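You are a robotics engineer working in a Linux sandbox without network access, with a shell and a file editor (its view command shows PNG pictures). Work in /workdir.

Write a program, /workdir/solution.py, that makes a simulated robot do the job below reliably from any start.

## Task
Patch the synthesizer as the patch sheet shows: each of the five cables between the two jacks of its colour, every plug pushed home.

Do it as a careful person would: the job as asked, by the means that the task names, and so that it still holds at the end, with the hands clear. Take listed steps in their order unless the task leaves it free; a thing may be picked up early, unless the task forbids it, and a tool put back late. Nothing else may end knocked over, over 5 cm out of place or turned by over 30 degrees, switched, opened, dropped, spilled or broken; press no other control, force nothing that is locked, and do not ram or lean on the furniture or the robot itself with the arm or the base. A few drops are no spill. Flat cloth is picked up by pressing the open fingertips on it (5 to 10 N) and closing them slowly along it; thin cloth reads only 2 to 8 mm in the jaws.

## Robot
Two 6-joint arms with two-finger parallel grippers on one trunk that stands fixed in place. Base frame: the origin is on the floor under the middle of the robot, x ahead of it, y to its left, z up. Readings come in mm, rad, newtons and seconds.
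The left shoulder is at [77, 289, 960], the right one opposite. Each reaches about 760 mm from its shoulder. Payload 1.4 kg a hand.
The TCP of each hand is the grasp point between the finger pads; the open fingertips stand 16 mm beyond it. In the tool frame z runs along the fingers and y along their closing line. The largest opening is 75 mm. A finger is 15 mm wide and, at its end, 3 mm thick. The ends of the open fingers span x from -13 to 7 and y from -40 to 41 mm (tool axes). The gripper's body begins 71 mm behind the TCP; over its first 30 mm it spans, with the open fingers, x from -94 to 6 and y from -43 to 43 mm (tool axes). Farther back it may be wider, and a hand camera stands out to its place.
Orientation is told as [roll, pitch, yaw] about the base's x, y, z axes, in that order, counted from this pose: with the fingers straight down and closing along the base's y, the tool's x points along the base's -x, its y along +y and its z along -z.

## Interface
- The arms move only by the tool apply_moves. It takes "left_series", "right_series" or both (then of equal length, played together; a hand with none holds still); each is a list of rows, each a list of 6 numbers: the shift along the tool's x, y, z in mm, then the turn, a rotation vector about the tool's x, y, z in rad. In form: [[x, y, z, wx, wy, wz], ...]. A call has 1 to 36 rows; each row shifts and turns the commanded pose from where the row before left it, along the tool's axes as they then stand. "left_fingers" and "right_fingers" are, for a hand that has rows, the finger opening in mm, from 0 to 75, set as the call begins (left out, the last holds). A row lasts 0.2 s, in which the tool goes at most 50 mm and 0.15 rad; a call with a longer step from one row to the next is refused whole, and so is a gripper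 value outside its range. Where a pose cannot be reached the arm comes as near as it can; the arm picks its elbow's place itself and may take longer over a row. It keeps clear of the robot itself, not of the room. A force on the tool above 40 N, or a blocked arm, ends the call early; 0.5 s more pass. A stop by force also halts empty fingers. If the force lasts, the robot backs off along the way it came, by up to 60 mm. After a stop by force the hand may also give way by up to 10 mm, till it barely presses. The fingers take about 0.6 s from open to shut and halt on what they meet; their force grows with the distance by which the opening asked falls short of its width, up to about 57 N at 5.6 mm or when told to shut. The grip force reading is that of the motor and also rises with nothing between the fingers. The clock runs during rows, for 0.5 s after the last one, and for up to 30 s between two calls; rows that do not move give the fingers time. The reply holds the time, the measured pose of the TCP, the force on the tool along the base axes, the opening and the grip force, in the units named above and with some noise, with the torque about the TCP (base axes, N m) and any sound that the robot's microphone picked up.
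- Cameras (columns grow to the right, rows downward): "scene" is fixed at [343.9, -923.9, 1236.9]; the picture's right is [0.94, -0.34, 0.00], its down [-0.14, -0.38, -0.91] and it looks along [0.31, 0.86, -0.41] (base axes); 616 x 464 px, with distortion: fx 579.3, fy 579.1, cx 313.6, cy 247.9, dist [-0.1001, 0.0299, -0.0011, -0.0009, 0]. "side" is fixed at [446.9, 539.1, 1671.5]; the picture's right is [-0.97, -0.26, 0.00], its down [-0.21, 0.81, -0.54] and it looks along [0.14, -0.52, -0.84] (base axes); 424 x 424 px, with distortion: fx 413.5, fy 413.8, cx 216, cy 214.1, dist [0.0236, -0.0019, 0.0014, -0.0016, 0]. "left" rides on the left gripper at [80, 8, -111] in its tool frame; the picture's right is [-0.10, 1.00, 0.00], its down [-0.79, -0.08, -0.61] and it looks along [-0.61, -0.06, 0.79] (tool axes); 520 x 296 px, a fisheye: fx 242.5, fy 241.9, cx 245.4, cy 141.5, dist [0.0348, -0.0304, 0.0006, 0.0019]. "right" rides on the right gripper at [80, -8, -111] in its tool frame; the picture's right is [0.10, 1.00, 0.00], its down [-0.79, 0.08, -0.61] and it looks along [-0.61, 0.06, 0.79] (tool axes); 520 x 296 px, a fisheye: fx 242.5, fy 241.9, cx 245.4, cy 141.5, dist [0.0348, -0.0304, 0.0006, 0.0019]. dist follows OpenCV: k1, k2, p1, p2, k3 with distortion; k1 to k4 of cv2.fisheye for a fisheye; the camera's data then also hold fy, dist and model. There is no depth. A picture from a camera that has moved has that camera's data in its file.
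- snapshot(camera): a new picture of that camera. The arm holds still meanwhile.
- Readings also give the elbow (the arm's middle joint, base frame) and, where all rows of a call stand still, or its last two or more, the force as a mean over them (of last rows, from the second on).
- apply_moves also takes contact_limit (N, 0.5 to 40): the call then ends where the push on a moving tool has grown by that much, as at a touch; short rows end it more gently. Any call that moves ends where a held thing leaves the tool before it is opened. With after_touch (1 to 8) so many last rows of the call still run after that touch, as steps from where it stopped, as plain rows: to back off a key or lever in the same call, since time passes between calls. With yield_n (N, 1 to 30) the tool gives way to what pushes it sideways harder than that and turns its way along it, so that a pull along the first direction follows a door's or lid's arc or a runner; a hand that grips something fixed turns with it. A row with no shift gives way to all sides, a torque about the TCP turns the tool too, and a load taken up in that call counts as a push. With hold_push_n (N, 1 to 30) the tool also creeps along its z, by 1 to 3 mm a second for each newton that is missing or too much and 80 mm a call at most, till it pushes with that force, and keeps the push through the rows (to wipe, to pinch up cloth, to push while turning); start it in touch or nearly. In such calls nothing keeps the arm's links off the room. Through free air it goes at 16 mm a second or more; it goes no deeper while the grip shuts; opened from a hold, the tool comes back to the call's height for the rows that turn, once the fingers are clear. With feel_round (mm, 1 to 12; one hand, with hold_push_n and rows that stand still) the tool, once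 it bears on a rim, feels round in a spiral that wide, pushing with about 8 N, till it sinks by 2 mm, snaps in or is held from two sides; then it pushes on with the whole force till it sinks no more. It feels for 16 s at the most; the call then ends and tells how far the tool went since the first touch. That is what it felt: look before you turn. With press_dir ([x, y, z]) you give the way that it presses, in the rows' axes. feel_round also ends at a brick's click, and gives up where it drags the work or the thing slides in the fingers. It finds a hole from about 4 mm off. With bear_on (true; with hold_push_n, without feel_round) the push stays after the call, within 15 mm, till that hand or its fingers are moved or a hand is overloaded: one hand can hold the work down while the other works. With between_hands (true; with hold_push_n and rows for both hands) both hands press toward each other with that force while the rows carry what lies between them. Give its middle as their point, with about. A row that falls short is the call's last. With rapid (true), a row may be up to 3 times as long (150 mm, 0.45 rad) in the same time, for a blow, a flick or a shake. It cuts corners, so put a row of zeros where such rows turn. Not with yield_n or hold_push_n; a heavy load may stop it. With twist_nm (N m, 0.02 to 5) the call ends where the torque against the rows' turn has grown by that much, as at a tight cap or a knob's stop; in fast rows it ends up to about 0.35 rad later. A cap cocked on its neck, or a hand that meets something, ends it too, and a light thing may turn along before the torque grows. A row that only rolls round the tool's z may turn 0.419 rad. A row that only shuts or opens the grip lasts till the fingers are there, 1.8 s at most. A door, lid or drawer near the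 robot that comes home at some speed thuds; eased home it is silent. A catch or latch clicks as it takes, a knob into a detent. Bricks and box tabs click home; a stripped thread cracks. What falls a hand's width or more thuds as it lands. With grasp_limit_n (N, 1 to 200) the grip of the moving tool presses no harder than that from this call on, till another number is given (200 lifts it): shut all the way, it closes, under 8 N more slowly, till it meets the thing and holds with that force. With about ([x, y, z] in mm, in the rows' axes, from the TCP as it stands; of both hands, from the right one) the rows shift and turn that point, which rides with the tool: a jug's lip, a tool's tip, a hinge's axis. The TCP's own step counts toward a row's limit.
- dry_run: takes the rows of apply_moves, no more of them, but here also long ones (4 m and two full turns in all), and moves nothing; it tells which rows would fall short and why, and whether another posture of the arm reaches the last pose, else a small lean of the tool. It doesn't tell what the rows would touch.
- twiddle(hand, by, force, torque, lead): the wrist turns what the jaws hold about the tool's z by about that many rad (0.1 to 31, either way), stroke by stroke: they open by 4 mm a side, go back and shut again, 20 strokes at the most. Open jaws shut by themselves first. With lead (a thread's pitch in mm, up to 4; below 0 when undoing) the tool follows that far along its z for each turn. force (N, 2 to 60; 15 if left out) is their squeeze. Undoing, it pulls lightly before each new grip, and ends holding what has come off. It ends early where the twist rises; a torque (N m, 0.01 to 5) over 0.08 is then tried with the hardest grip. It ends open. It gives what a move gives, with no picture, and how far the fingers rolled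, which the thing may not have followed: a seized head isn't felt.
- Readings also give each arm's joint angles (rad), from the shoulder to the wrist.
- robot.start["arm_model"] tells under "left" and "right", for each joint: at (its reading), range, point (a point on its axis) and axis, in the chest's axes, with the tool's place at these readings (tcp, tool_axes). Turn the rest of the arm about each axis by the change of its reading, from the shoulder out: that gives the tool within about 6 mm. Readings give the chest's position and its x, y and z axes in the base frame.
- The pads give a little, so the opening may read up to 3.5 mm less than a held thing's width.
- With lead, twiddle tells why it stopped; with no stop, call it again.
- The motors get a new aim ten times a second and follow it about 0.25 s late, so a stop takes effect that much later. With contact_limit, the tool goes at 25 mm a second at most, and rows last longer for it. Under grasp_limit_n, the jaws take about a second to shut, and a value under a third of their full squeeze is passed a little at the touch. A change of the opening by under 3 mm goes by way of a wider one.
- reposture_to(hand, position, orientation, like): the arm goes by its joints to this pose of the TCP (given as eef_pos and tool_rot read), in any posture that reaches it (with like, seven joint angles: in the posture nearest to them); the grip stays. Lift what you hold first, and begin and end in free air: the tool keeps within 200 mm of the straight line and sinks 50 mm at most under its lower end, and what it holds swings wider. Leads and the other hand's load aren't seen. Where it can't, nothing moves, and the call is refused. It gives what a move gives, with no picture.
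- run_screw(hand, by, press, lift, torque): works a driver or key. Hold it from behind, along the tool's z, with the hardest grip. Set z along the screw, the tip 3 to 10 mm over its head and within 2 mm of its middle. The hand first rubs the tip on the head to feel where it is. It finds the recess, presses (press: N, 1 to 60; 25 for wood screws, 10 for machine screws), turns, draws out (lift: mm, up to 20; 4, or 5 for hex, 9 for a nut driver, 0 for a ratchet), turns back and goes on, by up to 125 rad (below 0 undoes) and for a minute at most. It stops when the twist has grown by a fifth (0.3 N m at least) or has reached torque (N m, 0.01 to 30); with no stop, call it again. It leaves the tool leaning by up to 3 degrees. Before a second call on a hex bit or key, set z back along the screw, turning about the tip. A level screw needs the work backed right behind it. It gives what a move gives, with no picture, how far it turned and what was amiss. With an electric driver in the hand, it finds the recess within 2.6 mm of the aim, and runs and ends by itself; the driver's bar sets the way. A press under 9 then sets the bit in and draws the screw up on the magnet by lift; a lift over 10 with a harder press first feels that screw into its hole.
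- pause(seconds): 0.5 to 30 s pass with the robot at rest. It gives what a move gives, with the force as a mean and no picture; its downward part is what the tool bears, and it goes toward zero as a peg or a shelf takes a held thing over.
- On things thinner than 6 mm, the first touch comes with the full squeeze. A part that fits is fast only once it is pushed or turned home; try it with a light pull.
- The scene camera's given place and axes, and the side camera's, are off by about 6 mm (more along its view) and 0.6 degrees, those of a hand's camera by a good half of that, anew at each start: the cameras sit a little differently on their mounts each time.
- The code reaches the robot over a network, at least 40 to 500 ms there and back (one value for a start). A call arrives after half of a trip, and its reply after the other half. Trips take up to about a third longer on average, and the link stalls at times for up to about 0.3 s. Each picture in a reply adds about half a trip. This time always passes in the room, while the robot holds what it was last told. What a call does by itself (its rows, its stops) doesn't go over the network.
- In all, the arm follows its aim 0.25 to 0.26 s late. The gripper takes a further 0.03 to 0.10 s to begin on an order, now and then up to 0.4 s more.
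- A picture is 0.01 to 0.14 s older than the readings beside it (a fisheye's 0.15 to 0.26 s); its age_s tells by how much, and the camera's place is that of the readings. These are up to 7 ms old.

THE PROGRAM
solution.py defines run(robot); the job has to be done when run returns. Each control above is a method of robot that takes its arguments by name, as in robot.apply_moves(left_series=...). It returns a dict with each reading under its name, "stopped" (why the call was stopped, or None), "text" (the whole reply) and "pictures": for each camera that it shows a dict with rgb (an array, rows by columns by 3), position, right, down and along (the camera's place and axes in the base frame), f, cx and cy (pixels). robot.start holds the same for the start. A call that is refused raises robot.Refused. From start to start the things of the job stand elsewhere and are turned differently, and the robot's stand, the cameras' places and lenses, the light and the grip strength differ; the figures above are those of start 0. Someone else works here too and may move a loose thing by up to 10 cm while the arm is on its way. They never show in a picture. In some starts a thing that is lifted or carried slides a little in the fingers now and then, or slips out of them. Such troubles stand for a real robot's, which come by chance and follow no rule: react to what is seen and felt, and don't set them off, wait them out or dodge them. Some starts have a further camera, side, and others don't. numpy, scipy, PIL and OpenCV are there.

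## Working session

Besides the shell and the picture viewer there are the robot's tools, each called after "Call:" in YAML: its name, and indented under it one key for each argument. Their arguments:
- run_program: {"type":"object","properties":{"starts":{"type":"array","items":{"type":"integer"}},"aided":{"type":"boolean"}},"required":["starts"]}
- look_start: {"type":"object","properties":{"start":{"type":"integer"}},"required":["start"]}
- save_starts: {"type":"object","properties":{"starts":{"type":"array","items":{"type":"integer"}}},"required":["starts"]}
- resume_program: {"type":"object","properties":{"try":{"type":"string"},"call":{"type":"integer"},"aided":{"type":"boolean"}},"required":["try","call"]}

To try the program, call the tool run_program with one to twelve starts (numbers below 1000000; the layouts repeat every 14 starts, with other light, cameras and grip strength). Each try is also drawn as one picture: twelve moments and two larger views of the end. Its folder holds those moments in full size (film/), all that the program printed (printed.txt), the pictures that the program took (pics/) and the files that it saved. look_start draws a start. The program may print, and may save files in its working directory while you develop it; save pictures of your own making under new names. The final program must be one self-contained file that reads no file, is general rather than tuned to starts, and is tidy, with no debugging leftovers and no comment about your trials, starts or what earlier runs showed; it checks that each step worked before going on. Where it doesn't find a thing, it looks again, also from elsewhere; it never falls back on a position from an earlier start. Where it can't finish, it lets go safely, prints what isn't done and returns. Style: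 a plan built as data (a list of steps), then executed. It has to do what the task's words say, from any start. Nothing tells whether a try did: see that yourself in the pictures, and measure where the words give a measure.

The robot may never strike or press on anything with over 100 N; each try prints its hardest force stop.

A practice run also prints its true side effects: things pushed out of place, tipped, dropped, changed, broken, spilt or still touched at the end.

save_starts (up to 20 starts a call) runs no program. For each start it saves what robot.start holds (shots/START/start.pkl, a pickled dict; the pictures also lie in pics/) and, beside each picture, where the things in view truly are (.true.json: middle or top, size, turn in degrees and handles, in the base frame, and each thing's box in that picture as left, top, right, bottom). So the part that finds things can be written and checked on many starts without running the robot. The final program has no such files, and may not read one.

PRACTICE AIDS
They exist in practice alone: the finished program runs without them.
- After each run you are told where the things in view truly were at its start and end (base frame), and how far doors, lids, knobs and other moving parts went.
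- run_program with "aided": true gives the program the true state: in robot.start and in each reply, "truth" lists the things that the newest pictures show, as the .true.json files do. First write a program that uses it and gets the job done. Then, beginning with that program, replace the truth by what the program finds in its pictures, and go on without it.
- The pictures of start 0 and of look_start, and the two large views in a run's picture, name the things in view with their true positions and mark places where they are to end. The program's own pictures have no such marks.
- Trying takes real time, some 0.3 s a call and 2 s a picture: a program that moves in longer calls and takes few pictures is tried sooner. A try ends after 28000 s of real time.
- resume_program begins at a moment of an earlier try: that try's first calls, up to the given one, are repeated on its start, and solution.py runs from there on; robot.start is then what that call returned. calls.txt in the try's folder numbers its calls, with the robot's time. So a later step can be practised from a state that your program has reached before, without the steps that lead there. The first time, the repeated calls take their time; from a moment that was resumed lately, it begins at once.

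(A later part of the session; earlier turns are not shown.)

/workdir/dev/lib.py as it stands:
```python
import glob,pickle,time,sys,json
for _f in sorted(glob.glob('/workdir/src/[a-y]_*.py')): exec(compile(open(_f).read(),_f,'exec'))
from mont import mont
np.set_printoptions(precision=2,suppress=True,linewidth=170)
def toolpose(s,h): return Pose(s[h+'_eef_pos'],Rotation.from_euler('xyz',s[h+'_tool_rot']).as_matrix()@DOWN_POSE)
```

Call:
run_program:
  starts: [14,15,17,18,19,20,21,22,23,24,25,26]
  aided: true

```text
start 14: the program ran to its end; ended at 1163 s after 712 calls; force stops 1, the hardest at 53 N; side effects: none; picture: runs/017_start14/film.png
truly, at the start (base frame, mm): red patch cable middle [582.0, 330.0, 746.0]; red patch plug middle [473.0, 352.0, 750.0], turned -90.0 degrees; red patch plug middle [473.0, 308.0, 750.0], turned -90.0 degrees; yellow patch cable middle [582.0, 235.0, 746.0]; yellow patch plug middle [473.0, 257.0, 750.0], turned -90.0 degrees; yellow patch plug middle [473.0, 213.0, 750.0], turned -90.0 degrees; green patch cable middle [582.0, -245.0, 746.0]; green patch plug middle [473.0, -223.0, 750.0], turned -90.0 degrees; green patch plug middle [473.0, -267.0, 750.0], turned -90.0 degrees; blue patch cable middle [582.0, -340.0, 746.0]; blue patch plug middle [473.0, -318.0, 750.0], turned -90.0 degrees; blue patch plug middle [473.0, -362.0, 750.0], turned -90.0 degrees; purple patch cable middle [713.0, 24.0, 746.0]; purple patch plug middle [691.0, -85.0, 750.0], turned 0.0 degrees; purple patch plug middle [735.0, -85.0, 750.0], turned 0.0 degrees; desk synthesizer middle [528.0, -5.0, 777.0], turned -90.0 degrees
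truly, at the end (base frame, mm): red patch cable middle [512.0, 54.0, 909.0]; red patch plug middle [480.0, 19.0, 806.0], turned -89.0 degrees; red patch plug middle [526.0, 67.0, 806.0], turned -84.0 degrees; yellow patch cable middle [543.0, 164.0, 864.0]; yellow patch plug middle [480.0, 115.0, 807.0], turned -148.0 degrees; yellow patch plug middle [526.0, 115.0, 806.0], turned -82.0 degrees; green patch cable middle [510.0, -112.0, 861.0]; green patch plug middle [526.0, -77.0, 807.0], turned -96.0 degrees; green patch plug middle [480.0, -30.0, 806.0], turned -50.0 degrees; blue patch cable middle [552.0, -87.0, 868.0]; blue patch plug middle [480.0, -77.0, 806.0], turned -90.0 degrees; blue patch plug middle [526.0, -29.0, 806.0], turned -52.0 degrees; purple patch cable middle [543.0, -54.0, 874.0]; purple patch plug middle [526.0, 19.0, 806.0], turned 112.0 degrees; purple patch plug middle [480.0, -125.0, 807.0], turned 66.0 degrees
All plugs are home.

start 15: the program ran to its end; ended at 1580 s after 937 calls; force stops 0; side effects: none; picture: runs/017_start15/film.png
truly, at the start (base frame, mm): red patch cable middle [579.0, 285.0, 746.0]; red patch plug middle [470.0, 307.0, 750.0], turned -90.0 degrees; red patch plug middle [470.0, 263.0, 750.0], turned -90.0 degrees; yellow patch cable middle [579.0, 190.0, 746.0]; yellow patch plug middle [470.0, 212.0, 750.0], turned -90.0 degrees; yellow patch plug middle [470.0, 168.0, 750.0], turned -90.0 degrees; green patch cable middle [579.0, -290.0, 746.0]; green patch plug middle [470.0, -268.0, 750.0], turned -90.0 degrees; green patch plug middle [470.0, -312.0, 750.0], turned -90.0 degrees; blue patch cable middle [579.0, -385.0, 746.0]; blue patch plug middle [470.0, -363.0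, 750.0], turned -90.0 degrees; blue patch plug middle [470.0, -407.0, 750.0], turned -90.0 degrees; purple patch cable middle [710.0, -21.0, 746.0]; purple patch plug middle [688.0, -130.0, 750.0], turned 0.0 degrees; purple patch plug middle [732.0, -130.0, 750.0], turned 0.0 degrees
truly, at the end (base frame, mm): red patch cable middle [456.0, 15.0, 782.0]; red patch plug middle [356.0, 33.0, 648.0], turned 71.0 degrees; red patch plug middle [523.0, 22.0, 806.0], turned 102.0 degrees; yellow patch cable middle [539.0, 119.0, 864.0]; yellow patch plug middle [477.0, 70.0, 806.0], turned -150.0 degrees; yellow patch plug middle [523.0, 70.0, 806.0], turned -79.0 degrees; green patch cable middle [553.0, -74.0, 874.0]; green patch plug middle [523.0, -122.0, 806.0], turned -54.0 degrees; green patch plug middle [477.0, -74.0, 806.0], turned -68.0 degrees; blue patch cable middle [542.0, -135.0, 875.0]; blue patch plug middle [477.0, -122.0, 806.0], turned -110.0 degrees; blue patch plug middle [523.0, -74.0, 806.0], turned -69.0 degrees; purple patch cable middle [536.0, -107.0, 880.0]; purple patch plug middle [523.0, -26.0, 807.0], turned 134.0 degrees; purple patch plug middle [477.0, -170.0, 807.0], turned 68.0 degrees
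a red plug into IN jack 3: no hand gets at the red plug

start 17: the program ran to its end; ended at 1584 s after 835 calls; force stops 0; side effects: none; picture: runs/017_start17/film.png
truly, at the start (base frame, mm): red patch cable middle [578.0, 291.0, 746.0]; red patch plug middle [469.0, 314.0, 750.0], turned -90.0 degrees; red patch plug middle [469.0, 270.0, 750.0], turned -90.0 degrees; yellow patch cable middle [578.0, 196.0, 746.0]; yellow patch plug middle [469.0, 219.0, 750.0], turned -90.0 degrees; yellow patch plug middle [469.0, 175.0, 750.0], turned -90.0 degrees; green patch cable middle [575.0, -283.0, 746.0]; green patch plug middle [466.0, -261.0, 750.0], turned -90.0 degrees; green patch plug middle [466.0, -305.0, 750.0], turned -90.0 degrees; blue patch cable middle [574.0, -379.0, 746.0]; blue patch plug middle [466.0, -356.0, 750.0], turned -90.0 degrees; blue patch plug middle [466.0, -400.0, 750.0], turned -90.0 degrees; purple patch cable middle [708.0, -16.0, 746.0]; purple patch plug middle [685.0, -125.0, 750.0], turned 0.0 degrees; purple patch plug middle [729.0, -125.0, 750.0], turned 0.0 degrees; desk synthesizer middle [522.0, -44.0, 777.0], turned -90.0 degrees
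truly, at the end (base frame, mm): red patch cable middle [578.0, 291.0, 746.0]; red patch plug middle [469.0, 314.0, 750.0], turned -90.0 degrees; red patch plug middle [469.0, 270.0, 750.0], turned -90.0 degrees; yellow patch cable middle [535.0, 120.0, 880.0]; yellow patch plug middle [476.0, 77.0, 806.0], turned -131.0 degrees; yellow patch plug middle [522.0, 74.0, 806.0], turned -88.0 degrees; green patch cable middle [515.0, -142.0, 831.0]; green patch plug middle [512.0, -117.0, 806.0], turned -86.0 degrees; green patch plug middle [469.0, -67.0, 807.0], turned -39.0 degrees; blue patch cable middle [551.0, -132.0, 827.0]; blue patch plug middle [466.0, -115.0, 807.0], turned -122.0 degrees; blue patch plug middle [515.0, -70.0, 807.0], turned -64.0 degrees; purple patch cable middle [576.0, -295.0, 748.0]; purple patch plug middle [489.0, -381.0, 753.0], turned 134.0 degrees; purple patch plug middle [467.0, -290.0, 750.0], turned 112.0 degrees; desk synthesizer middle [518.0, -46.0, 777.0], turned -93.0 degrees
a purple plug into IN jack 6: the plug's body is not in the jaws (they read 0.0 mm)
a purple plug into IN jack 6: the plug is no longer where it was seen
a purple plug into IN jack 6: the plug's body is not in the jaws (they read 0.0 mm)
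a purple plug into IN jack 6: the plug's body is not in the jaws (they read 1.7 mm)
a purple plug into IN jack 6: the plug's body is not in the jaws (they read 0.0 mm)
a purple plug into IN jack 6: the plug's body is not in the jaws (they read 0.0 mm)

start 18: the program ran to its end; ended at 1615 s after 1020 calls; force stops 0; side effects: none; picture: runs/017_start18/film.png
truly, at the start (base frame, mm): red patch cable middle [572.0, 288.0, 746.0]; red patch plug middle [464.0, 308.0, 750.0], turned -89.0 degrees; red patch plug middle [464.0, 264.0, 750.0], turned -89.0 degrees; yellow patch cable middle [574.0, 193.0, 746.0]; yellow patch plug middle [465.0, 213.0, 750.0], turned -89.0 degrees; yellow patch plug middle [465.0, 169.0, 750.0], turned -89.0 degrees; green patch cable middle [581.0, -287.0, 746.0]; green patch plug middle [471.0, -267.0, 750.0], turned -89.0 degrees; green patch plug middle [472.0, -311.0, 750.0], turned -89.0 degrees; blue patch cable middle [582.0, -382.0, 746.0]; blue patch plug middle [473.0, -362.0, 750.0], turned -89.0 degrees; blue patch plug middle [473.0, -406.0, 750.0], turned -89.0 degrees; purple patch cable middle [708.0, -17.0, 746.0]; purple patch plug middle [687.0, -126.0, 750.0], turned 1.0 degrees; purple patch plug middle [731.0, -125.0, 750.0], turned 1.0 degrees; desk synthesizer middle [523.0, -48.0, 777.0], turned -89.0 degrees
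truly, at the end (base frame, mm): red patch cable middle [572.0, 288.0, 746.0]; red patch plug middle [464.0, 308.0, 750.0], turned -89.0 degrees; red patch plug middle [464.0, 264.0, 750.0], turned -89.0 degrees; yellow patch cable middle [574.0, 193.0, 746.0]; yellow patch plug middle [465.0, 213.0, 750.0], turned -89.0 degrees; yellow patch plug middle [465.0, 169.0, 750.0], turned -89.0 degrees; green patch cable middle [575.0, -197.0, 806.0]; green patch plug middle [524.0, -120.0, 806.0], turned -90.0 degrees; green patch plug middle [479.0, -291.0, 751.0], turned -50.0 degrees; blue patch cable middle [542.0, -131.0, 878.0]; blue patch plug middle [478.0, -120.0, 806.0], turned -99.0 degrees; blue patch plug middle [523.0, -72.0, 806.0], turned -76.0 degrees; purple patch cable middle [708.0, -16.0, 746.0]; purple patch plug middle [688.0, -126.0, 750.0], turned 1.0 degrees; purple patch plug middle [732.0, -125.0, 750.0], turned 1.0 degrees
a blue plug into OUT jack 4: the plug does not snap in
a blue plug into OUT jack 4: the plug does not snap in
a blue plug into OUT jack 4: the plug does not snap in
a blue plug into OUT jack 4: the plug does not snap in
a blue plug into OUT jack 4: the plug does not snap in
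a purple plug into IN jack 6: no hand gets at the purple cable
a blue plug into OUT jack 4: the plug does not snap in
a blue plug into OUT jack 4: the plug does not snap in
a blue plug into OUT jack 4: the plug does not snap in
a blue plug into OUT jack 4: the plug does not snap in
a blue plug into OUT jack 4: the plug does not snap in
a purple plug into IN jack 6: no hand gets at the purple cable
a blue plug into OUT jack 4: the plug does not snap in
a blue plug into OUT jack 4: the plug does not snap in
a blue plug into OUT jack 4: the plug does not snap in

start 19: the program ran to its end; ended at 1595 s after 773 calls; force stops 0; side effects: none; picture: runs/017_start19/film.png
truly, at the start (base frame, mm): red patch cable middle [571.0, 288.0, 746.0]; red patch plug middle [462.0, 308.0, 750.0], turned -89.0 degrees; red patch plug middle [463.0, 264.0, 750.0], turned -89.0 degrees; yellow patch cable middle [573.0, 193.0, 746.0]; yellow patch plug middle [464.0, 213.0, 750.0], turned -89.0 degrees; yellow patch plug middle [465.0, 169.0, 750.0], turned -89.0 degrees; green patch cable middle [583.0, -286.0, 746.0]; green patch plug middle [474.0, -267.0, 750.0], turned -89.0 degrees; green patch plug middle [475.0, -311.0, 750.0], turned -89.0 degrees; blue patch cable middle [585.0, -382.0, 746.0]; blue patch plug middle [476.0, -362.0, 750.0], turned -89.0 degrees; blue patch plug middle [477.0, -406.0, 750.0], turned -89.0 degrees; purple patch cable middle [709.0, -15.0, 746.0]; purple patch plug middle [689.0, -125.0, 750.0], turned 1.0 degrees; purple patch plug middle [733.0, -124.0, 750.0], turned 1.0 degrees; desk synthesizer middle [524.0, -48.0, 777.0], turned -89.0 degrees
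truly, at the end (base frame, mm): red patch cable middle [554.0, 122.0, 826.0]; red patch plug middle [453.0, 207.0, 752.0], turned -130.0 degrees; red patch plug middle [521.0, 24.0, 806.0], turned -76.0 degrees; yellow patch cable middle [548.0, 111.0, 843.0]; yellow patch plug middle [474.0, 71.0, 806.0], turned -147.0 degrees; yellow patch plug middle [520.0, 72.0, 807.0], turned -79.0 degrees; green patch cable middle [583.0, -286.0, 746.0]; green patch plug middle [474.0, -267.0, 750.0], turned -89.0 degrees; green patch plug middle [475.0, -311.0, 750.0], turned -89.0 degrees; blue patch cable middle [585.0, -382.0, 746.0]; blue patch plug middle [476.0, -362.0, 750.0], turned -89.0 degrees; blue patch plug middle [477.0, -406.0, 750.0], turned -89.0 degrees; purple patch cable middle [709.0, -15.0, 746.0]; purple patch plug middle [689.0, -125.0, 750.0], turned 1.0 degrees; purple patch plug middle [733.0, -124.0, 750.0], turned 1.0 degrees
a green plug into OUT jack 5: no loose green plug is in sight
a green plug into OUT jack 5: no loose green plug is in sight
a green plug into OUT jack 5: no loose green plug is in sight
a green plug into OUT jack 5: no loose green plug is in sight
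a green plug into OUT jack 5: no loose green plug is in sight

start 20: the program ran to its end; ended at 1646 s after 955 calls; force stops 0; side effects: none; picture: runs/017_start20/film.png
truly, at the start (base frame, mm): red patch cable middle [578.0, 249.0, 746.0]; red patch plug middle [469.0, 269.0, 750.0], turned -89.0 degrees; red patch plug middle [469.0, 225.0, 750.0], turned -89.0 degrees; yellow patch cable middle [580.0, 154.0, 746.0]; yellow patch plug middle [470.0, 174.0, 750.0], turned -89.0 degrees; yellow patch plug middle [471.0, 130.0, 750.0], turned -89.0 degrees; green patch cable middle [589.0, -325.0, 746.0]; green patch plug middle [480.0, -306.0, 750.0], turned -89.0 degrees; green patch plug middle [480.0, -350.0, 750.0], turned -89.0 degrees; blue patch cable middle [590.0, -420.0, 746.0]; blue patch plug middle [481.0, -401.0, 750.0], turned -89.0 degrees; blue patch plug middle [482.0, -445.0, 750.0], turned -89.0 degrees; purple patch cable middle [715.0, -54.0, 746.0]; purple patch plug middle [695.0, -164.0, 750.0], turned 1.0 degrees; purple patch plug middle [739.0, -163.0, 750.0], turned 1.0 degrees; desk synthesizer middle [530.0, -87.0, 777.0], turned -89.0 degrees
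truly, at the end (base frame, mm): red patch cable middle [517.0, -33.0, 909.0]; red patch plug middle [482.0, -63.0, 806.0], turned -94.0 degrees; red patch plug middle [527.0, -15.0, 806.0], turned -85.0 degrees; yellow patch cable middle [547.0, 80.0, 854.0]; yellow patch plug middle [480.0, 33.0, 806.0], turned -155.0 degrees; yellow patch plug middle [526.0, 33.0, 806.0], turned -81.0 degrees; green patch cable middle [506.0, -180.0, 889.0]; green patch plug middle [530.0, -158.0, 806.0], turned -101.0 degrees; green patch plug middle [483.0, -112.0, 807.0], turned -50.0 degrees; blue patch cable middle [543.0, -166.0, 889.0]; blue patch plug middle [484.0, -159.0, 807.0], turned -105.0 degrees; blue patch plug middle [529.0, -111.0, 807.0], turned -73.0 degrees; purple patch cable middle [540.0, -138.0, 833.0]; purple patch plug middle [485.0, -208.0, 806.0], turned -39.0 degrees; purple patch plug middle [528.0, -63.0, 808.0], turned 85.0 degrees
a purple plug into IN jack 6: the plug sits too badly in the hand to reach its jack
All plugs are home.

start 21: the program ran to its end; ended at 1554 s after 917 calls; force stops 0; side effects: none; picture: runs/017_start21/film.png
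truly, at the start (base frame, mm): red patch cable middle [579.0, 285.0, 746.0]; red patch plug middle [470.0, 307.0, 750.0], turned -90.0 degrees; red patch plug middle [470.0, 263.0, 750.0], turned -90.0 degrees; yellow patch cable middle [579.0, 190.0, 746.0]; yellow patch plug middle [470.0, 212.0, 750.0], turned -90.0 degrees; yellow patch plug middle [470.0, 168.0, 750.0], turned -90.0 degrees; green patch cable middle [579.0, -290.0, 746.0]; green patch plug middle [470.0, -268.0, 750.0], turned -90.0 degrees; green patch plug middle [470.0, -312.0, 750.0], turned -90.0 degrees; blue patch cable middle [579.0, -385.0, 746.0]; blue patch plug middle [470.0, -363.0, 750.0], turned -90.0 degrees; blue patch plug middle [470.0, -407.0, 750.0], turned -90.0 degrees; purple patch cable middle [710.0, -21.0, 746.0]; purple patch plug middle [688.0, -130.0, 750.0], turned 0.0 degrees; purple patch plug middle [732.0, -130.0, 750.0], turned 0.0 degrees
truly, at the end (base frame, mm): red patch cable middle [569.0, 101.0, 800.0]; red patch plug middle [469.0, 197.0, 750.0], turned -125.0 degrees; red patch plug middle [523.0, 22.0, 807.0], turned -97.0 degrees; yellow patch cable middle [543.0, 115.0, 864.0]; yellow patch plug middle [477.0, 70.0, 806.0], turned -148.0 degrees; yellow patch plug middle [523.0, 70.0, 806.0], turned -98.0 degrees; green patch cable middle [540.0, -109.0, 888.0]; green patch plug middle [523.0, -122.0, 807.0], turned -79.0 degrees; green patch plug middle [477.0, -74.0, 806.0], turned -86.0 degrees; blue patch cable middle [535.0, -137.0, 880.0]; blue patch plug middle [477.0, -122.0, 806.0], turned -89.0 degrees; blue patch plug middle [523.0, -74.0, 807.0], turned -63.0 degrees; purple patch cable middle [536.0, -265.0, 777.0]; purple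 patch plug middle [650.0, -179.0, 759.0], turned -104.0 degrees; purple patch plug middle [465.0, -369.0, 750.0], turned 87.0 degrees
a purple plug into IN jack 6: no hand gets at the purple cable
a purple plug into IN jack 6: the plug's body is not in the jaws (they read 0.0 mm)
a purple plug into IN jack 6: the plug sits too badly in the hand to reach its jack
a purple plug into IN jack 6: the plug does not show in the hand
a purple plug into IN jack 6: the plug does not show in the hand
a purple plug into IN jack 6: the plug does not show in the hand
a purple plug into IN jack 6: the plug does not show in the hand
a purple plug into IN jack 6: the plug does not show in the hand
a purple plug into IN jack 6: the plug does not show in the hand
a purple plug into IN jack 6: the plug does not show in the hand

start 22: the program ran to its end; ended at 1565 s after 765 calls; force stops 0; side effects: none; picture: runs/017_start22/film.png
truly, at the start (base frame, mm): red patch cable middle [737.0, 301.0, 746.0]; red patch plug middle [675.0, 393.0, 750.0], turned -134.0 degrees; red patch plug middle [644.0, 361.0, 750.0], turned -134.0 degrees; yellow patch cable middle [671.0, 233.0, 746.0]; yellow patch plug middle [608.0, 325.0, 750.0], turned -134.0 degrees; yellow patch plug middle [578.0, 293.0, 750.0], turned -134.0 degrees; green patch cable middle [337.0, -111.0, 746.0]; green patch plug middle [274.0, -20.0, 750.0], turned -134.0 degrees; green patch plug middle [244.0, -51.0, 750.0], turned -134.0 degrees; blue patch cable middle [271.0, -179.0, 746.0]; blue patch plug middle [208.0, -88.0, 750.0], turned -134.0 degrees; blue patch plug middle [177.0, -119.0, 750.0], turned -134.0 degrees; purple patch cable middle [618.0, -10.0, 746.0]; purple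 patch plug middle [527.0, -72.0, 750.0], turned -44.0 degrees; purple patch plug middle [558.0, -103.0, 750.0], turned -44.0 degrees; desk synthesizer middle [465.0, 99.0, 777.0], turned -134.0 degrees
truly, at the end (base frame, mm): red patch cable middle [737.0, 302.0, 746.0]; red patch plug middle [675.0, 393.0, 750.0], turned -134.0 degrees; red patch plug middle [644.0, 362.0, 750.0], turned -134.0 degrees; yellow patch cable middle [368.0, -20.0, 830.0]; yellow patch plug middle [428.0, 114.0, 811.0], turned -157.0 degrees; yellow patch plug middle [243.0, -68.0, 752.0], turned -97.0 degrees; green patch cable middle [383.0, 40.0, 858.0]; green patch plug middle [414.0, 48.0, 806.0], turned -125.0 degrees; green patch plug middle [414.0, 114.0, 807.0], turned -118.0 degrees; blue patch cable middle [418.0, 22.0, 866.0]; blue patch plug middle [381.0, 80.0, 806.0], turned -125.0 degrees; blue patch plug middle [447.0, 83.0, 806.0], turned -122.0 degrees; purple patch cable middle [329.0, -4.0, 800.0]; purple patch plug middle [348.0, 46.0, 807.0], turned 33.0 degrees; purple patch plug middle [180.0, -25.0, 742.0], turned -76.0 degrees; orange band t-shirt middle [441.0, -472.0, 771.0], its own corners (two of the hem, then the upper outer ends) [[496.0, -528.0, 737.0], [438.0, -484.0, 737.0], [473.0, -373.0, 736.0], [421.0, -569.0, 736.0]], the middle of its top edge [392.0, -404.0, 740.0], 19% lying open
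a purple plug into OUT jack 3: no loose purple plug is in sight
a purple plug into OUT jack 3: no loose purple plug is in sight
a purple plug into OUT jack 3: no loose purple plug is in sight
a purple plug into OUT jack 3: no loose purple plug is in sight
a purple plug into OUT jack 3: the plug is no longer where it was seen

start 23: the program ran to its end; ended at 1639 s after 941 calls; force stops 1, the hardest at 54 N; side effects: none; picture: runs/017_start23/film.png
truly, at the start (base frame, mm): red patch cable middle [577.0, 288.0, 746.0]; red patch plug middle [468.0, 309.0, 750.0], turned -89.0 degrees; red patch plug middle [469.0, 265.0, 750.0], turned -89.0 degrees; yellow patch cable middle [579.0, 193.0, 746.0]; yellow patch plug middle [469.0, 213.0, 750.0], turned -89.0 degrees; yellow patch plug middle [470.0, 170.0, 750.0], turned -89.0 degrees; green patch cable middle [585.0, -286.0, 746.0]; green patch plug middle [476.0, -266.0, 750.0], turned -89.0 degrees; green patch plug middle [477.0, -310.0, 750.0], turned -89.0 degrees; blue patch cable middle [587.0, -382.0, 746.0]; blue patch plug middle [478.0, -361.0, 750.0], turned -89.0 degrees; blue patch plug middle [478.0, -405.0, 750.0], turned -89.0 degrees; purple patch cable middle [713.0, -16.0, 746.0]; purple patch plug middle [692.0, -125.0, 750.0], turned 1.0 degrees; purple patch plug middle [736.0, -125.0, 750.0], turned 1.0 degrees; desk synthesizer middle [528.0, -48.0, 777.0], turned -89.0 degrees
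truly, at the end (base frame, mm): red patch cable middle [577.0, 288.0, 746.0]; red patch plug middle [468.0, 309.0, 750.0], turned -89.0 degrees; red patch plug middle [469.0, 265.0, 750.0], turned -89.0 degrees; yellow patch cable middle [538.0, 119.0, 876.0]; yellow patch plug middle [480.0, 72.0, 807.0], turned -143.0 degrees; yellow patch plug middle [525.0, 72.0, 806.0], turned -84.0 degrees; green patch cable middle [514.0, -154.0, 865.0]; green patch plug middle [530.0, -119.0, 806.0], turned -94.0 degrees; green patch plug middle [483.0, -73.0, 806.0], turned -48.0 degrees; blue patch cable middle [548.0, -136.0, 871.0]; blue patch plug middle [484.0, -121.0, 807.0], turned -94.0 degrees; blue patch plug middle [529.0, -72.0, 806.0], turned -116.0 degrees; purple patch cable middle [543.0, -88.0, 842.0]; purple patch plug middle [528.0, -23.0, 806.0], turned -144.0 degrees; purple patch plug middle [485.0, -168.0, 807.0], turned -102.0 degrees; desk synthesizer middle [530.0, -47.0, 777.0], turned -89.0 degrees
a blue plug into OUT jack 4: the plug sits too badly in the hand to reach its jack
a purple plug into IN jack 6: the plug's body is not in the jaws (they read 0.0 mm)
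a purple plug into IN jack 6: the plug's body is not in the jaws (they read 0.0 mm)
a purple plug into IN jack 6: the right arm finds no free way
a purple plug into IN jack 6: the plug sits too badly in the hand to reach its jack
a purple plug into OUT jack 3: the plug sits too badly in the hand to reach its jack

start 24: the program ran to its end; ended at 1417 s after 764 calls; force stops 0; side effects: none; picture: runs/017_start24/film.png
truly, at the start (base frame, mm): red patch cable middle [562.0, 393.0, 746.0]; red patch plug middle [452.0, 409.0, 750.0], turned -87.0 degrees; red patch plug middle [455.0, 365.0, 750.0], turned -87.0 degrees; yellow patch cable middle [568.0, 299.0, 746.0]; yellow patch plug middle [458.0, 314.0, 750.0], turned -87.0 degrees; yellow patch plug middle [460.0, 270.0, 750.0], turned -87.0 degrees; green patch cable middle [595.0, -180.0, 746.0]; green patch plug middle [485.0, -165.0, 750.0], turned -87.0 degrees; green patch plug middle [488.0, -209.0, 750.0], turned -87.0 degrees; blue patch cable middle [600.0, -275.0, 746.0]; blue patch plug middle [491.0, -260.0, 750.0], turned -87.0 degrees; blue patch plug middle [493.0, -304.0, 750.0], turned -87.0 degrees; purple patch cable middle [711.0, 95.0, 746.0]; purple patch plug middle [695.0, -14.0, 750.0], turned 3.0 degrees; purple patch plug middle [739.0, -12.0, 750.0], turned 3.0 degrees; desk synthesizer middle [528.0, 56.0, 777.0], turned -87.0 degrees
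truly, at the end (base frame, mm): red patch cable middle [514.0, 159.0, 866.0]; red patch plug middle [478.0, 77.0, 806.0], turned -95.0 degrees; red patch plug middle [521.0, 128.0, 806.0], turned -88.0 degrees; yellow patch cable middle [525.0, 225.0, 874.0]; yellow patch plug middle [473.0, 173.0, 806.0], turned -136.0 degrees; yellow patch plug middle [519.0, 176.0, 806.0], turned -85.0 degrees; green patch cable middle [509.0, -52.0, 860.0]; green patch plug middle [530.0, -16.0, 806.0], turned -96.0 degrees; green patch plug middle [481.0, 29.0, 806.0], turned -37.0 degrees; blue patch cable middle [543.0, -37.0, 871.0]; blue patch plug middle [484.0, -19.0, 806.0], turned -87.0 degrees; blue patch plug middle [527.0, 32.0, 806.0], turned -101.0 degrees; purple patch cable middle [496.0, 8.0, 850.0]; purple patch plug middle [524.0, 80.0, 806.0], turned -169.0 degrees; purple patch plug middle [487.0, -67.0, 807.0], turned 174.0 degrees
a blue plug into OUT jack 4: the plug sits too badly in the hand to reach its jack
a purple plug into IN jack 6: no hand gets at the purple cable
a purple plug into IN jack 6: the left arm finds no free way
All plugs are home.

start 25: the program ran to its end; ended at 1556 s after 840 calls; force stops 0; side effects: none; picture: runs/017_start25/film.png
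truly, at the start (base frame, mm): red patch cable middle [579.0, 185.0, 746.0]; red patch plug middle [470.0, 207.0, 750.0], turned -90.0 degrees; red patch plug middle [470.0, 163.0, 750.0], turned -90.0 degrees; yellow patch cable middle [579.0, 90.0, 746.0]; yellow patch plug middle [470.0, 112.0, 750.0], turned -90.0 degrees; yellow patch plug middle [470.0, 68.0, 750.0], turned -90.0 degrees; green patch cable middle [579.0, -390.0, 746.0]; green patch plug middle [470.0, -368.0, 750.0], turned -90.0 degrees; green patch plug middle [470.0, -412.0, 750.0], turned -90.0 degrees; blue patch cable middle [579.0, -485.0, 746.0]; blue patch plug middle [470.0, -463.0, 750.0], turned -90.0 degrees; blue patch plug middle [470.0, -507.0, 750.0], turned -90.0 degrees; purple patch cable middle [710.0, -121.0, 746.0]; purple patch plug middle [688.0, -230.0, 750.0], turned 0.0 degrees; purple patch plug middle [732.0, -230.0, 750.0], turned 0.0 degrees; desk synthesizer middle [525.0, -150.0, 777.0], turned -90.0 degrees
truly, at the end (base frame, mm): red patch cable middle [579.0, 185.0, 746.0]; red patch plug middle [470.0, 207.0, 750.0], turned -90.0 degrees; red patch plug middle [470.0, 163.0, 750.0], turned -90.0 degrees; yellow patch cable middle [579.0, 90.0, 746.0]; yellow patch plug middle [470.0, 112.0, 750.0], turned -90.0 degrees; green patch cable middle [483.0, -210.0, 818.0]; green patch plug middle [520.0, -223.0, 806.0], turned -115.0 degrees; green patch plug middle [475.0, -174.0, 807.0], turned -17.0 degrees; blue patch cable middle [551.0, -225.0, 837.0]; blue patch plug middle [521.0, -175.0, 807.0], turned -158.0 degrees; blue patch plug middle [474.0, -222.0, 806.0], turned 84.0 degrees; purple patch cable middle [570.0, -302.0, 784.0]; purple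 patch plug middle [634.0, -185.0, 750.0], turned 173.0 degrees; purple patch plug middle [473.0, -270.0, 807.0], turned -92.0 degrees; desk synthesizer middle [523.0, -151.0, 777.0], turned -91.0 degrees; synthesizer board middle [595.0, -150.0, 739.0], turned -90.0 degrees
a blue plug into IN jack 5: the pin does not find the jack
a blue plug into IN jack 5: the plug sits too badly in the hand to reach its jack
a blue plug into IN jack 5: the plug's body is not in the jaws (they read 22.0 mm)
a blue plug into IN jack 5: the plug's body is not in the jaws (they read 0.0 mm)
a blue plug into OUT jack 4: the plug has slipped
a purple plug into IN jack 6: no hand gets at the purple cable
a blue plug into OUT jack 4: the plug does not stand in its jack
a blue plug into OUT jack 4: the plug's body is not in the jaws (they read 0.7 mm)
a purple plug into IN jack 6: the plug is no longer where it was seen
a purple plug into IN jack 6: the right arm finds no free way

start 26: the program ran to its end; ended at 1772 s after 975 calls; force stops 0; side effects: none; picture: runs/017_start26/film.png
truly, at the start (base frame, mm): red patch cable middle [269.0, 182.0, 746.0]; red patch plug middle [176.0, 121.0, 750.0], turned -45.0 degrees; red patch plug middle [207.0, 90.0, 750.0], turned -45.0 degrees; yellow patch cable middle [336.0, 115.0, 746.0]; yellow patch plug middle [244.0, 54.0, 750.0], turned -45.0 degrees; yellow patch plug middle [275.0, 23.0, 750.0], turned -45.0 degrees; green patch cable middle [675.0, -224.0, 746.0]; green patch plug middle [583.0, -285.0, 750.0], turned -45.0 degrees; green patch plug middle [614.0, -317.0, 750.0], turned -45.0 degrees; blue patch cable middle [742.0, -291.0, 746.0]; blue patch plug middle [650.0, -353.0, 750.0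], turned -45.0 degrees; blue patch plug middle [681.0, -384.0, 750.0], turned -45.0 degrees; purple patch cable middle [578.0, 59.0, 746.0]; purple patch plug middle [639.0, -34.0, 750.0], turned 45.0 degrees; purple patch plug middle [671.0, -3.0, 750.0], turned 45.0 degrees; desk synthesizer middle [468.0, -92.0, 777.0], turned -45.0 degrees
truly, at the end (base frame, mm): red patch cable middle [459.0, 30.0, 840.0]; red patch plug middle [364.0, 71.0, 770.0], turned -117.0 degrees; red patch plug middle [407.0, -43.0, 806.0], turned -67.0 degrees; yellow patch cable middle [389.0, 22.0, 879.0]; yellow patch plug middle [341.0, -37.0, 806.0], turned -105.0 degrees; yellow patch plug middle [376.0, -7.0, 806.0], turned -57.0 degrees; green patch cable middle [493.0, -273.0, 790.0]; green patch plug middle [560.0, -272.0, 750.0], turned 118.0 degrees; green patch plug middle [494.0, -137.0, 818.0], turned 135.0 degrees; blue patch cable middle [543.0, -238.0, 803.0]; blue patch plug middle [467.0, -182.0, 806.0], turned -30.0 degrees; blue patch plug middle [560.0, -316.0, 751.0], turned 152.0 degrees; purple patch cable middle [469.0, -138.0, 816.0]; purple patch plug middle [498.0, -218.0, 806.0], turned -38.0 degrees; purple patch plug middle [573.0, -78.0, 772.0], turned 140.0 degrees; desk synthesizer middle [456.0, -96.0, 777.0], turned -49.0 degrees
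a purple plug into OUT jack 3: no loose purple plug is in sight
a purple plug into OUT jack 3: no hand gets at the purple plug
a green plug into OUT jack 5: the plug sits too badly in the hand to reach its jack
a purple plug into OUT jack 3: the purple cable cannot be laid out anew
a blue plug into OUT jack 4: the plug has slipped
a blue plug into OUT jack 4: the plug does not stand in its jack
a blue plug into OUT jack 4: the pin does not find the jack
```

```bash
cd /workdir && cat dev/brief.py dev/ctx.py dev/show.py dev/pace.py; ls runs/017_start15 | head -30
```

```text
import sys,glob,re
run=glob.glob('/workdir/runs/'+sys.argv[1])[0];steps=sys.argv[2:]
on=not steps;t=0
for l in open(run+'/log.txt'):
    m=re.match(r'  (left|right) t=([\d.]+)',l)
    if m: t=m.group(2);continue
    m=re.match(r'\[pic (\d+)',l)
    if m: pic=m.group(1);continue
    if l.startswith('CHECKPOINT'): on=not steps or l.split()[2] in steps
    if 'fall short' in l or 'heard: snap' in l and not steps: continue
    if not on or l.startswith(('look','    ','   terms','push','mouth','sheet','errors','rms','search')): continue
    if not steps and not l.startswith(('===','TROUBLE','   TEXT','stage','pinch','lane','drag','regrip','DRIFT','cpu','Trace')): continue
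    l=re.sub(r' +',' ',l).replace('np.','').replace("'",'').replace('[ ','[')
    l=l.replace('========= a ','== ').replace(' plug into ',' ').replace(' jack ','')
    print(f'{float(t):.0f}s p{pic}',l.rstrip()[:230])
import sys,glob,re
pat,n=sys.argv[1],int(sys.argv[2])
for r in sys.argv[3:]:
    run=glob.glob('/workdir/runs/'+r)[0];buf=[];pic=0
    for l in open(run+'/log.txt'):
        m=re.match(r'\[pic (\d+)',l)
        if m: pic=m.group(1);continue
        if l.startswith(('  left','  right','look','    ','   terms','brush','CHECK')) or 'fall short' in l: continue
        l=re.sub(r' +',' ',l).replace('np.','').replace("'",'').replace('[ ','[').rstrip()
        buf.append(f'p{pic} '+l[:260])
        if re.search(pat,l): print('##',r);print('\n'.join(buf[-n:]))
from lib import *
import os
def lastrun(st=None):
    return sorted(glob.glob('/workdir/runs/*'+(f'_start{st}' if st is not None else '')),key=os.path.getmtime)[-1]
def load(run,n):
    d=pickle.load(open(f'{run}/v/{n:03d}.pkl','rb'))
    v=View(d['name'],dict(rgb=d['rgb'],position=d['given'][0],right=d['given'][1][:,0],down=d['given'][1][:,1],along=d['given'][1][:,2],f=d['f'][0],fy=d['f'][1],cx=d['c'][0],cy=d['c'][1],dist=d['k'][:5],model='fisheye' if d['fisheye'] else 'radial'))
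    v.pose=Pose(*d['pose']);v.clear=np.unpackbits(d['clear'])[:v.clear.size].reshape(v.clear.shape);v.d=d
    return v
def pic(v,n=''):
    im=v.rgb[...,::-1].copy()
    if v.fisheye: im=im[::-1,::-1].copy()
    cv2.putText(im,f'{n} {v.name}',(3,14),0,.5,(0,255,255));return im
if __name__=='__main__':
    run=sys.argv[1] if sys.argv[1].startswith('/') else (lastrun() if sys.argv[1]=='-' else sorted(glob.glob('/workdir/runs/'+sys.argv[1]+'*'))[-1])
    mont([pic(load(run,int(n)),n) for n in sys.argv[4:]],int(sys.argv[2]),float(sys.argv[3]))
import sys,glob,os,re
for run in sorted(glob.glob('/workdir/runs/'+sys.argv[1])):
    t=0;sim={}
    for l in open(run+'/log.txt'):
        m=re.match(r'  (left|right) t=([\d.]+)',l)
        if m: t=float(m.group(2))
        m=re.match(r'\[pic (\d+)',l)
        if m: sim[int(m.group(1))]=t
    t0=os.path.getmtime(run+'/v/001.pkl');k=int(sys.argv[2])
    print(run.split('/')[-1],' '.join(f"{n}:{sim[n]:.0f}s/{(os.path.getmtime(f'{run}/v/{n:03d}.pkl')-t0)/60:.1f}m" for n in sorted(sim) if n%k==0))
calls.txt
ck_135.pkl
ck_189.pkl
ck_249.pkl
ck_319.pkl
ck_383.pkl
ck_537.pkl
ck_595.pkl
ck_60.pkl
ck_698.pkl
ck_741.pkl
ck_791.pkl
ck_911.pkl
ck_937.pkl
film
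film.png
log.txt
pics
printed.txt
solution.py
v
```

```bash
cd /workdir && cat src/e_sight.py src/e_upright.py
```

```text
# ---------------------------------------------------------------- seeing plugs

# The coloured parts of a plug along its axis: from, to, radius.
SECTIONS = ((PIN, PIN + BODY, PLUG_RADIUS), (PIN + BODY, PLUG_LENGTH, 3.1), (PLUG_LENGTH, PLUG_LENGTH + 7, CABLE_RADIUS))
# Where plugs are looked for (panel frame).
REACH = np.array([[-300., -600., -200.], [300., 600., 400.]])


class Plug:
    """The middle of a plug's body and the direction from there to its cable."""

    def __init__(self, middle, back):
        self.middle, self.back = np.array(middle, float), unit(back)
        self.tip = self.at(0)

    def at(self, distance):
        return self.middle + (distance - MIDDLE) * self.back

    def lowest(self):
        rim = PLUG_RADIUS * np.hypot(*self.back[:2])
        return min(self.tip[2] - PIN_RADIUS / 2, self.at(PIN)[2] - rim, self.at(PIN + BODY)[2] - rim)


def outside_plug(eye, rays, middles, backs, sections=SECTIONS):
    """By how much each ray misses each of these plugs (plugs by rays); below 0 where it hits."""
    tips = middles - MIDDLE * backs - eye
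    cos = backs @ rays.T
    sin = np.sqrt(np.maximum(1 - cos * cos, 1e-6))
    across = abs(np.cross(backs, tips) @ rays.T) / sin
    along = (cos * (tips @ rays.T) - (backs * tips).sum(1)[:, None]) / sin
    misses = []
    for start, end, radius in sections:
        bulge = abs(cos) * np.sqrt(np.maximum(radius ** 2 - across ** 2, 0))
        misses.append(np.maximum(across - radius, np.maximum(start * sin - along, along - end * sin) - bulge))
    return np.min(misses, 0)


def behind_case(panel, eye, points):
    """Whether the synthesizer stands between the eye and each point."""
    return box_crossed(CASE + [[-1, -1, 0], [1, 1, -4]], panel.inv() @ eye, panel.inv() @ points)


class Window:
    """The pixels of a picture round a place, with how much each one tells about a plug of one colour."""

    def __init__(self, view, colour, panel, place, radius=42.):
        self.eye, self.doubt = view.pose.p, view.doubt
        distance = norm(place - self.eye)
        self.pixel = distance / view.f[0]
        centre, half = view.project(place), radius / self.pixel * 1.2
        stride = max(1, int(.9 / self.pixel))
        u, v = np.meshgrid(*[np.arange(max(0, int(c - half)), min(n, int(c + half)), stride)
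                             for c, n in zip(centre, view.size)])
        u, v = u.ravel(), v.ravel()
        self.rays = view.rays(np.stack([u, v], -1))
        self.value = view.colour(colour)[v, u]
        others = cv2.dilate((view.cable_pixels() > (view.colour(colour) > .2)).astype(np.uint8), np.ones((3, 3)))
        hidden = (view.clear[v, u] == 0) | (others[v, u] > 0) | behind_case(panel, self.eye, self.eye + distance * self.rays)
        self.weight = np.where(hidden, self.value > .5, 1.) * (self.rays @ unit(place - self.eye) > distance / np.hypot(distance, radius))
        self.shift = np.zeros(3)

    def cover(self, middles, backs, softness, pixels=np.s_[:]):
        miss = outside_plug(self.eye + self.shift, self.rays[pixels], middles, backs)
        return 1 / (1 + np.exp(np.clip(miss / max(softness, .4 * self.pixel), -30, 30)))

    def near(self, plug, reach):
        miss = outside_plug(self.eye + self.shift, self.rays, plug.middle[None], plug.back[None])[0]
        return np.flatnonzero((miss < reach) & (self.weight > 0))

    def agreement(self, plug):
        """The share of the plug's body that is in sight, how much of that has the colour, and how much round it."""
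        arguments = (self.eye + self.shift, self.rays, plug.middle[None], plug.back[None])
        body, whole = outside_plug(*arguments, SECTIONS[:1])[0], outside_plug(*arguments)[0]
        inner = (body < -self.pixel / 2) & (self.weight > 0)
        rim = (whole > 1.2 * self.pixel) & (body < 3 + 1.2 * self.pixel) & (self.weight > 0)
        stem = (whole < -self.pixel / 4) & (body > 2) & (self.weight > 0)
        in_sight = inner.sum() / max((body < -self.pixel / 2).sum(), 1)
        return np.array([in_sight] + [(self.value[part].sum() + 2 * usual) / (part.sum() + 2)
                                      for part, usual in ((inner, .5), (rim, .2), (stem, .7))])


def fit_plug(windows, plug, prior, softness=(2., 2., 1.2, 1.2, .6, .6, 0, 0, 0, 0)):
    """Move a plug till its outline matches all windows. prior(plug) gives further misfits, in sigmas."""
    steps, count = np.vstack([np.zeros(6), np.diag([.05] * 3 + [.003] * 3)]), len(windows)
    for window in windows:
        window.shift = np.zeros(3)
    for soft in softness:
        variants = [Plug(plug.middle + s[:3], plug.back + s[3:]) for s in steps]
        middles, backs = np.array([p.middle for p in variants]), np.array([p.back for p in variants])
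        info, pull = np.diag([.01] * 3 + [4.] * 3 + [0.] * 3 * count), np.zeros(6 + 3 * count)

        def add(misfits, columns, signs):
            J = ((misfits[1:] - misfits[0]) / steps[1:].sum(1)[:, None])[signs[0]] * signs[1][:, None]
            info[np.ix_(columns, columns)] += J @ J.T
            pull[columns] -= J @ misfits[0]

        add(np.array([prior(p) for p in variants]), np.arange(6), (np.arange(6), np.ones(6)))
        for i, window in enumerate(windows):
            pixels, own = window.near(plug, 4 * max(soft, window.pixel)), 6 + 3 * i + np.arange(3)
            add(window.cover(middles, backs, soft, pixels) - window.value[pixels], np.r_[:6, own],
                (np.r_[:6, :3], np.r_[np.ones(6), -np.ones(3)]))
            info[own, own] += window.doubt ** -2
            pull[own] -= window.shift / window.doubt ** 2
        step = np.linalg.solve(info, pull)
        step /= max(1, norm(step[:3]) / 4, norm(step[3:6]) / .25)
        plug = Plug(plug.middle + step[:3], plug.back + step[3:6])
        for i, window in enumerate(windows):
            window.shift = window.shift + step[6 + 3 * i:9 + 3 * i]
    plug.spread = np.linalg.inv(info)[:3, :3]
    return plug


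def plug_evidence(windows, plug):
    """How well the windows bear a plug out: about 1 for each that shows it, below 0 for each that denies it."""
    total = 0.
    for window in windows:
        in_sight, inner, rim, stem = window.agreement(plug)
        strain = max(norm(window.shift) / window.doubt - 2, 0)
        total += min(1.5 * in_sight, 1) * max(1 - 3 * (1 - inner) - 1.5 * rim - .8 * (1 - stem) - .3 * strain, -1)
    return total


def sphere_directions(count):
    z = np.linspace(-1, 1, count)
    turn = 2.39996 * np.arange(count)
    return np.stack([np.sqrt(1 - z * z) * np.cos(turn), np.sqrt(1 - z * z) * np.sin(turn), z], -1)


class Sight(Bench):
    """Finds plugs and cables in pictures."""

    def ground(self, point):
        """The height of what is under a point: the panel, the mat or the table."""
        local = (self.panel.inv() @ point)[:2]
        if box_distance(local, CASE[:, :2]) < 0:
            return self.panel.p[2]
        return self.panel.p[2] + (MAT if box_distance(local, MAT[:, :2]) < 5 else TABLE)[1, 2]

    def in_sight(self, view, points):
        return (view.sample(view.clear, view.project(points)) > 0) & ~behind_case(self.panel, view.pose.p, points)

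    def resting(self, plug):
        """A plug most likely touches the ground, and most likely lies flat."""
        height, slope = (plug.lowest() - self.ground(plug.middle)) / 1.2, plug.back[2] / .06
        return np.array([height / (1 + (height / 2) ** 2) ** .4, slope / (1 + (slope / 1.5) ** 2) ** .45])

    def thick_places(self, views, colour, top):
        """Places at which the pictures show this colour as thick as a plug's body."""
        widths = [cv2.distanceTransform((v.colour(colour) > .45).astype(np.uint8), cv2.DIST_L2, 5) for v in views]
        widest = [cv2.dilate(w, np.ones((5, 5))) for w in widths]
        heights, found = self.mat + np.r_[PLUG_RADIUS, -60:top:3], []
        for view, width in zip(views, widths):
            ridge = cv2.GaussianBlur(width, (0, 0), 1.5)
            for pixel in np.argwhere((ridge == cv2.dilate(ridge, np.ones((7, 7)))) & (width > 1.3))[:, ::-1]:
                points = view.on_level(np.tile(pixel, (len(heights), 1)), heights)
                local = self.panel.inv() @ points
                score = .4 * (heights == heights[0]) - .002 * abs(heights - self.mat)
                for other, wide in zip(views, widest):
                    pixel_size = norm(points - other.pose.p) / other.f[0]
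                    radius = (other.sample(wide, other.project(points)) - .5) * pixel_size
                    match = np.maximum(1 - (abs(radius - 5.8) / (1.8 + pixel_size)) ** 2, -1)
                    score += np.where(self.in_sight(other, points) | (other is view), match, np.maximum(match, 0))
                score[(box_distance(local, CASE) < 0) | (box_distance(local, REACH) > 0)
                      | ((local[:, 0] > CASE[0, 0]) & (heights < self.mat - 8))] = -9
                found.append((score.max(), points[score.argmax()]))
        places = []
        for score, point in sorted(found, key=lambda f: -f[0]):
            if score > .6 and all(norm(point - p) > 12 for p in places):
                places.append(point)
        return places

    def plug_at(self, views, colour, place):
        """The plug that fits the pictures best about this place, with the evidence for it."""
        windows = [w for w in (Window(view, colour, self.panel, place) for view in views) if w.weight.any()]
        backs = np.vstack([sphere_directions(140)[42:], [heading(a) for a in rad(np.arange(0, 360, 15))]])
        misfit = np.zeros(len(backs))
        for window in windows:
            pixels = np.flatnonzero(window.weight)[::3]
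            cover = window.cover(np.tile(place, (len(backs), 1)), backs, 1.5, pixels)
            misfit += ((cover - window.value[pixels]) ** 2).sum(1) * window.pixel ** 2
        best, back = (-9, None), backs[misfit.argmin()]
        for start in (back, back * [-1, -1, 1], -back)[:2 + (back[2] > .3)]:
            plug = fit_plug(windows, Plug(place, start), self.resting)
            best = max(best, (plug_evidence(windows, plug), plug), key=lambda b: b[0])
        return best

    def loose_plugs(self, views, colour, top=130.):
        """The plugs of this colour that the pictures show outside the jacks, the surest first."""
        taken = [self.panel @ (jack_place(jack) + [0, 0, BODY / 2]) for jack in self.seated]
        found = []
        for place in self.thick_places(views, colour, top)[:6]:
            if all(norm(place - p) > 14 for p in taken + [plug.middle for _, plug in found]):
                evidence, plug = self.plug_at(views, colour, place)
                log(f"    {colour} at {self.panel.inv() @ plug.middle} heading {np.degrees(azimuth(plug.back)):.0f} rise {np.degrees(np.arcsin(plug.back[2])):.0f} evidence {evidence:.2f}")  # DEV
                if evidence > .5:
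                    found.append((evidence, plug))
        plugs = []
        for evidence, plug in sorted(found, key=lambda f: -f[0]):
            plug.evidence = evidence
            if all(norm(plug.middle - p) > 11 for p in taken + [other.middle for other in plugs]):
                plugs.append(plug)
        return plugs[:2 - list(self.seated.values()).count(colour)]

    def clutter(self, views, plug):
        """Points round a plug at which the pictures show other plugs and cables."""
        steps = np.arange(-48., 49, 3)
        grid = np.array(list(itertools.product(steps, steps, (2, 6, 10, 15, 21, 28))))
        grid = (grid + [*plug.middle[:2], self.ground(plug.middle)]).reshape(len(steps), -1, 3)
        shown, denied = 0, False
        for view in views:
            own = outside_plug(view.pose.p, unit(grid - view.pose.p).reshape(-1, 3), plug.middle[None], plug.back[None]) < 2.5
            seen = self.in_sight(view, grid) & ~own.reshape(grid.shape[:2])
            coloured = view.sample(cv2.dilate(view.cable_pixels(), np.ones((3, 3))), view.project(grid)) > 0
            shown, denied = shown + (seen & coloured), denied | (seen & ~coloured)
        return grid[(shown > 1) & ~denied]

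    def cable_on_mat(self, views, colour, least):
        """Points along a cable where at least so many pictures show it on the mat, and its direction at each."""
        grid = self.panel @ plane_grid(*MAT.T[:2], 1.5, CABLE_RADIUS - PANEL_HEIGHT)
        shown, denied = np.zeros(grid.shape[:2]), np.zeros(grid.shape[:2])
        for view in views:
            seen = self.in_sight(view, grid) & (norm(grid - view.pose.p) < 450)
            value = view.sample(view.colour(colour), view.project(grid)) * seen
            shown += cv2.dilate(value, np.ones((3, 3))) > .35
            denied += cv2.erode(seen.astype(np.uint8), np.ones((7, 7))) * (cv2.dilate(value, np.ones((7, 7))) < .2)
        cloud, points, tangents = grid[(shown >= least) & (shown > 2 * denied)], [], []
        for point in cloud[::3]:
            if all(norm(point - other) > 8 for other in points[-60:]):
                near = cloud[norm(cloud - point) < 9]
                if len(near) > 10:
                    spreads, axes = np.linalg.eigh(np.cov(near.T))
                    if spreads[2] > 2 * spreads[1]:
                        points.append(point + axes[:, 1] * ((near.mean(0) - point) @ axes[:, 1]))
                        tangents.append(axes[:, 2])
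        return np.reshape(points, (-1, 3)), np.reshape(tangents, (-1, 3))


# ---------------------------------------------------------------- measuring an upright plug

class Outline:
    """A picture's part round an upright plug, redrawn to scale with the plug's axis along its columns."""

    RES, HALF = 0.25, 40.
    GRIP_RADIUS, SHAFT_RADIUS = 5.2, 1.5

    def __init__(self, view, colour, frame, expected):
        """The plug's expected pose, and all later ones, are given in this frame."""
        self.view, self.eye, centre = view, frame.inv() @ view.pose.p, expected @ [0, 0, PIN + 4]
        self.distance, self.along = norm(centre - self.eye), unit(centre - self.eye)
        self.across = unit(np.cross(self.along, expected.R[:, 2]))
        self.up = np.cross(self.across, self.along)
        steps = np.arange(-self.HALF, self.HALF, self.RES)
        points = frame @ (centre + steps[None, :, None] * self.across + steps[:, None, None] * self.up)
        u, v = np.moveaxis(view.project(points).astype(np.float32), -1, 0)
        rgb = cv2.remap(view.rgb.astype(np.float32), u, v, cv2.INTER_CUBIC, borderMode=cv2.BORDER_REPLICATE)
        rgb = cv2.GaussianBlur(2 * rgb - rgb.mean(-1, keepdims=True), (0, 0), .55 * self.distance / view.f[0] / self.RES)
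        slopes = [norm(np.gradient(rgb, self.RES, axis=axis)) for axis in (1, 0)]
        self.maps = np.dstack([cv2.remap(view.colour(colour), u, v, cv2.INTER_LINEAR)]
                              + [slope / (slope + 25) for slope in slopes]).astype(np.float32)

    def flat(self, points):
        way = points - self.eye
        return np.stack([way @ self.across, way @ self.up], -1) * (self.distance / (way @ self.along))[:, None]

    def terms(self, tips, backs):
        """For each of these plugs, how well the picture shows its colour, its sides, its lower edge and its pin."""
        base = self.flat(tips + PIN * backs)
        up = self.flat(tips + (PIN + 1) * backs) - base
        across = unit(up) @ [[0, -1], [1, 0]]
        bulge = abs(self.along @ backs.mean(0)) / np.sqrt(1 - (self.along @ backs.mean(0)) ** 2)

        def read(r, s):
            r, s = np.broadcast_arrays(r, s)
            places = base[:, None] + r.reshape(-1, 1) * across[:, None] + s.reshape(-1, 1) * up[:, None]
            places = ((places + self.HALF) / self.RES).astype(np.float32)
            return np.moveaxis(cv2.remap(self.maps, places[..., 0], places[..., 1], cv2.INTER_LINEAR), -1, 0)

        radius, sides, heights = self.GRIP_RADIUS, np.array([[-1], [1]]), np.arange(1.5, 22, 2.)
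        bounded = np.maximum(read(sides * (radius - 2.2), heights)[0] - read(sides * (radius + 2.2), heights)[0], 0)
        flanks = 2 * (read(sides * radius, heights)[1] * np.minimum(1.5 * bounded, 1)).mean(1)
        r = np.linspace(-4, 4, 7)
        rim = -bulge * np.sqrt(radius ** 2 - r ** 2)
        bounded = np.maximum(read(r, rim + 2.2)[0] - read(r, rim - 2.2)[0], 0)
        bottom = (read(r, rim)[2] * np.minimum(1.5 * bounded, 1)).mean(1)
        shaft = np.linspace(1 - PIN, rim.min() - 1.5, 7)
        pin = read(sides * self.SHAFT_RADIUS, shaft)[1].reshape(len(tips), 2, -1)
        colour = read(np.linspace(-3, 3, 4)[:, None], np.arange(1, 8, 2.))[0].mean(1) - read(r, rim - 3.5)[0].mean(1) / 2
        return np.array([colour, flanks, bottom, np.sqrt(pin[:, 0] * pin[:, 1]).mean(1)])

    def score(self, tips, backs):
        return np.array([.6, 1., .7, .7]) @ self.terms(tips, backs)


def fit_upright(outlines, pose, pivot, spread):
    """The plug's pose that fits the outlines best, and for each whether it shows the plug there.

    The plug is shifted along and turned about the axes of its expected pose by about spread, round a
    point that lies pivot up its axis.
    """
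    rng = np.random.default_rng(0)

    def plugs(z):
        shift, tilt = z[:, :3] * spread[:3], z[:, 3:] * spread[3:]
        backs = unit(np.c_[tilt, np.ones(len(z))])
        return pose @ (shift + pivot * (UP - backs)), backs @ pose.R.T

    z = 1.2 * rng.normal(size=(6000, 5))
    for kept in (200, 100, 60, 40, 30, 20, 20, 20):
        value = sum(outline.score(*plugs(z)) for outline in outlines) - .025 * (z * z).sum(1)
        best = z[np.argsort(-value)[:kept]]
        z = np.vstack([best, np.repeat(best, 1000 // kept, 0) + rng.multivariate_normal(
            np.zeros(5), .5 * np.cov(best.T), 1000 // kept * kept)])
    tip, back = plugs(best.mean(0)[None])
    across = unit(np.cross(back[0], pose.R[:, 0]))
    found = Pose(tip[0], np.array([np.cross(across, back[0]), across, back[0]]).T)
    terms = [outline.terms(tip, back)[:, 0] for outline in outlines]
    log("   terms", *np.round(100 * np.array(terms)))  # DEV
    return found, [colour > .2 and flanks + bottom > .3 for colour, flanks, bottom, _ in terms]
```

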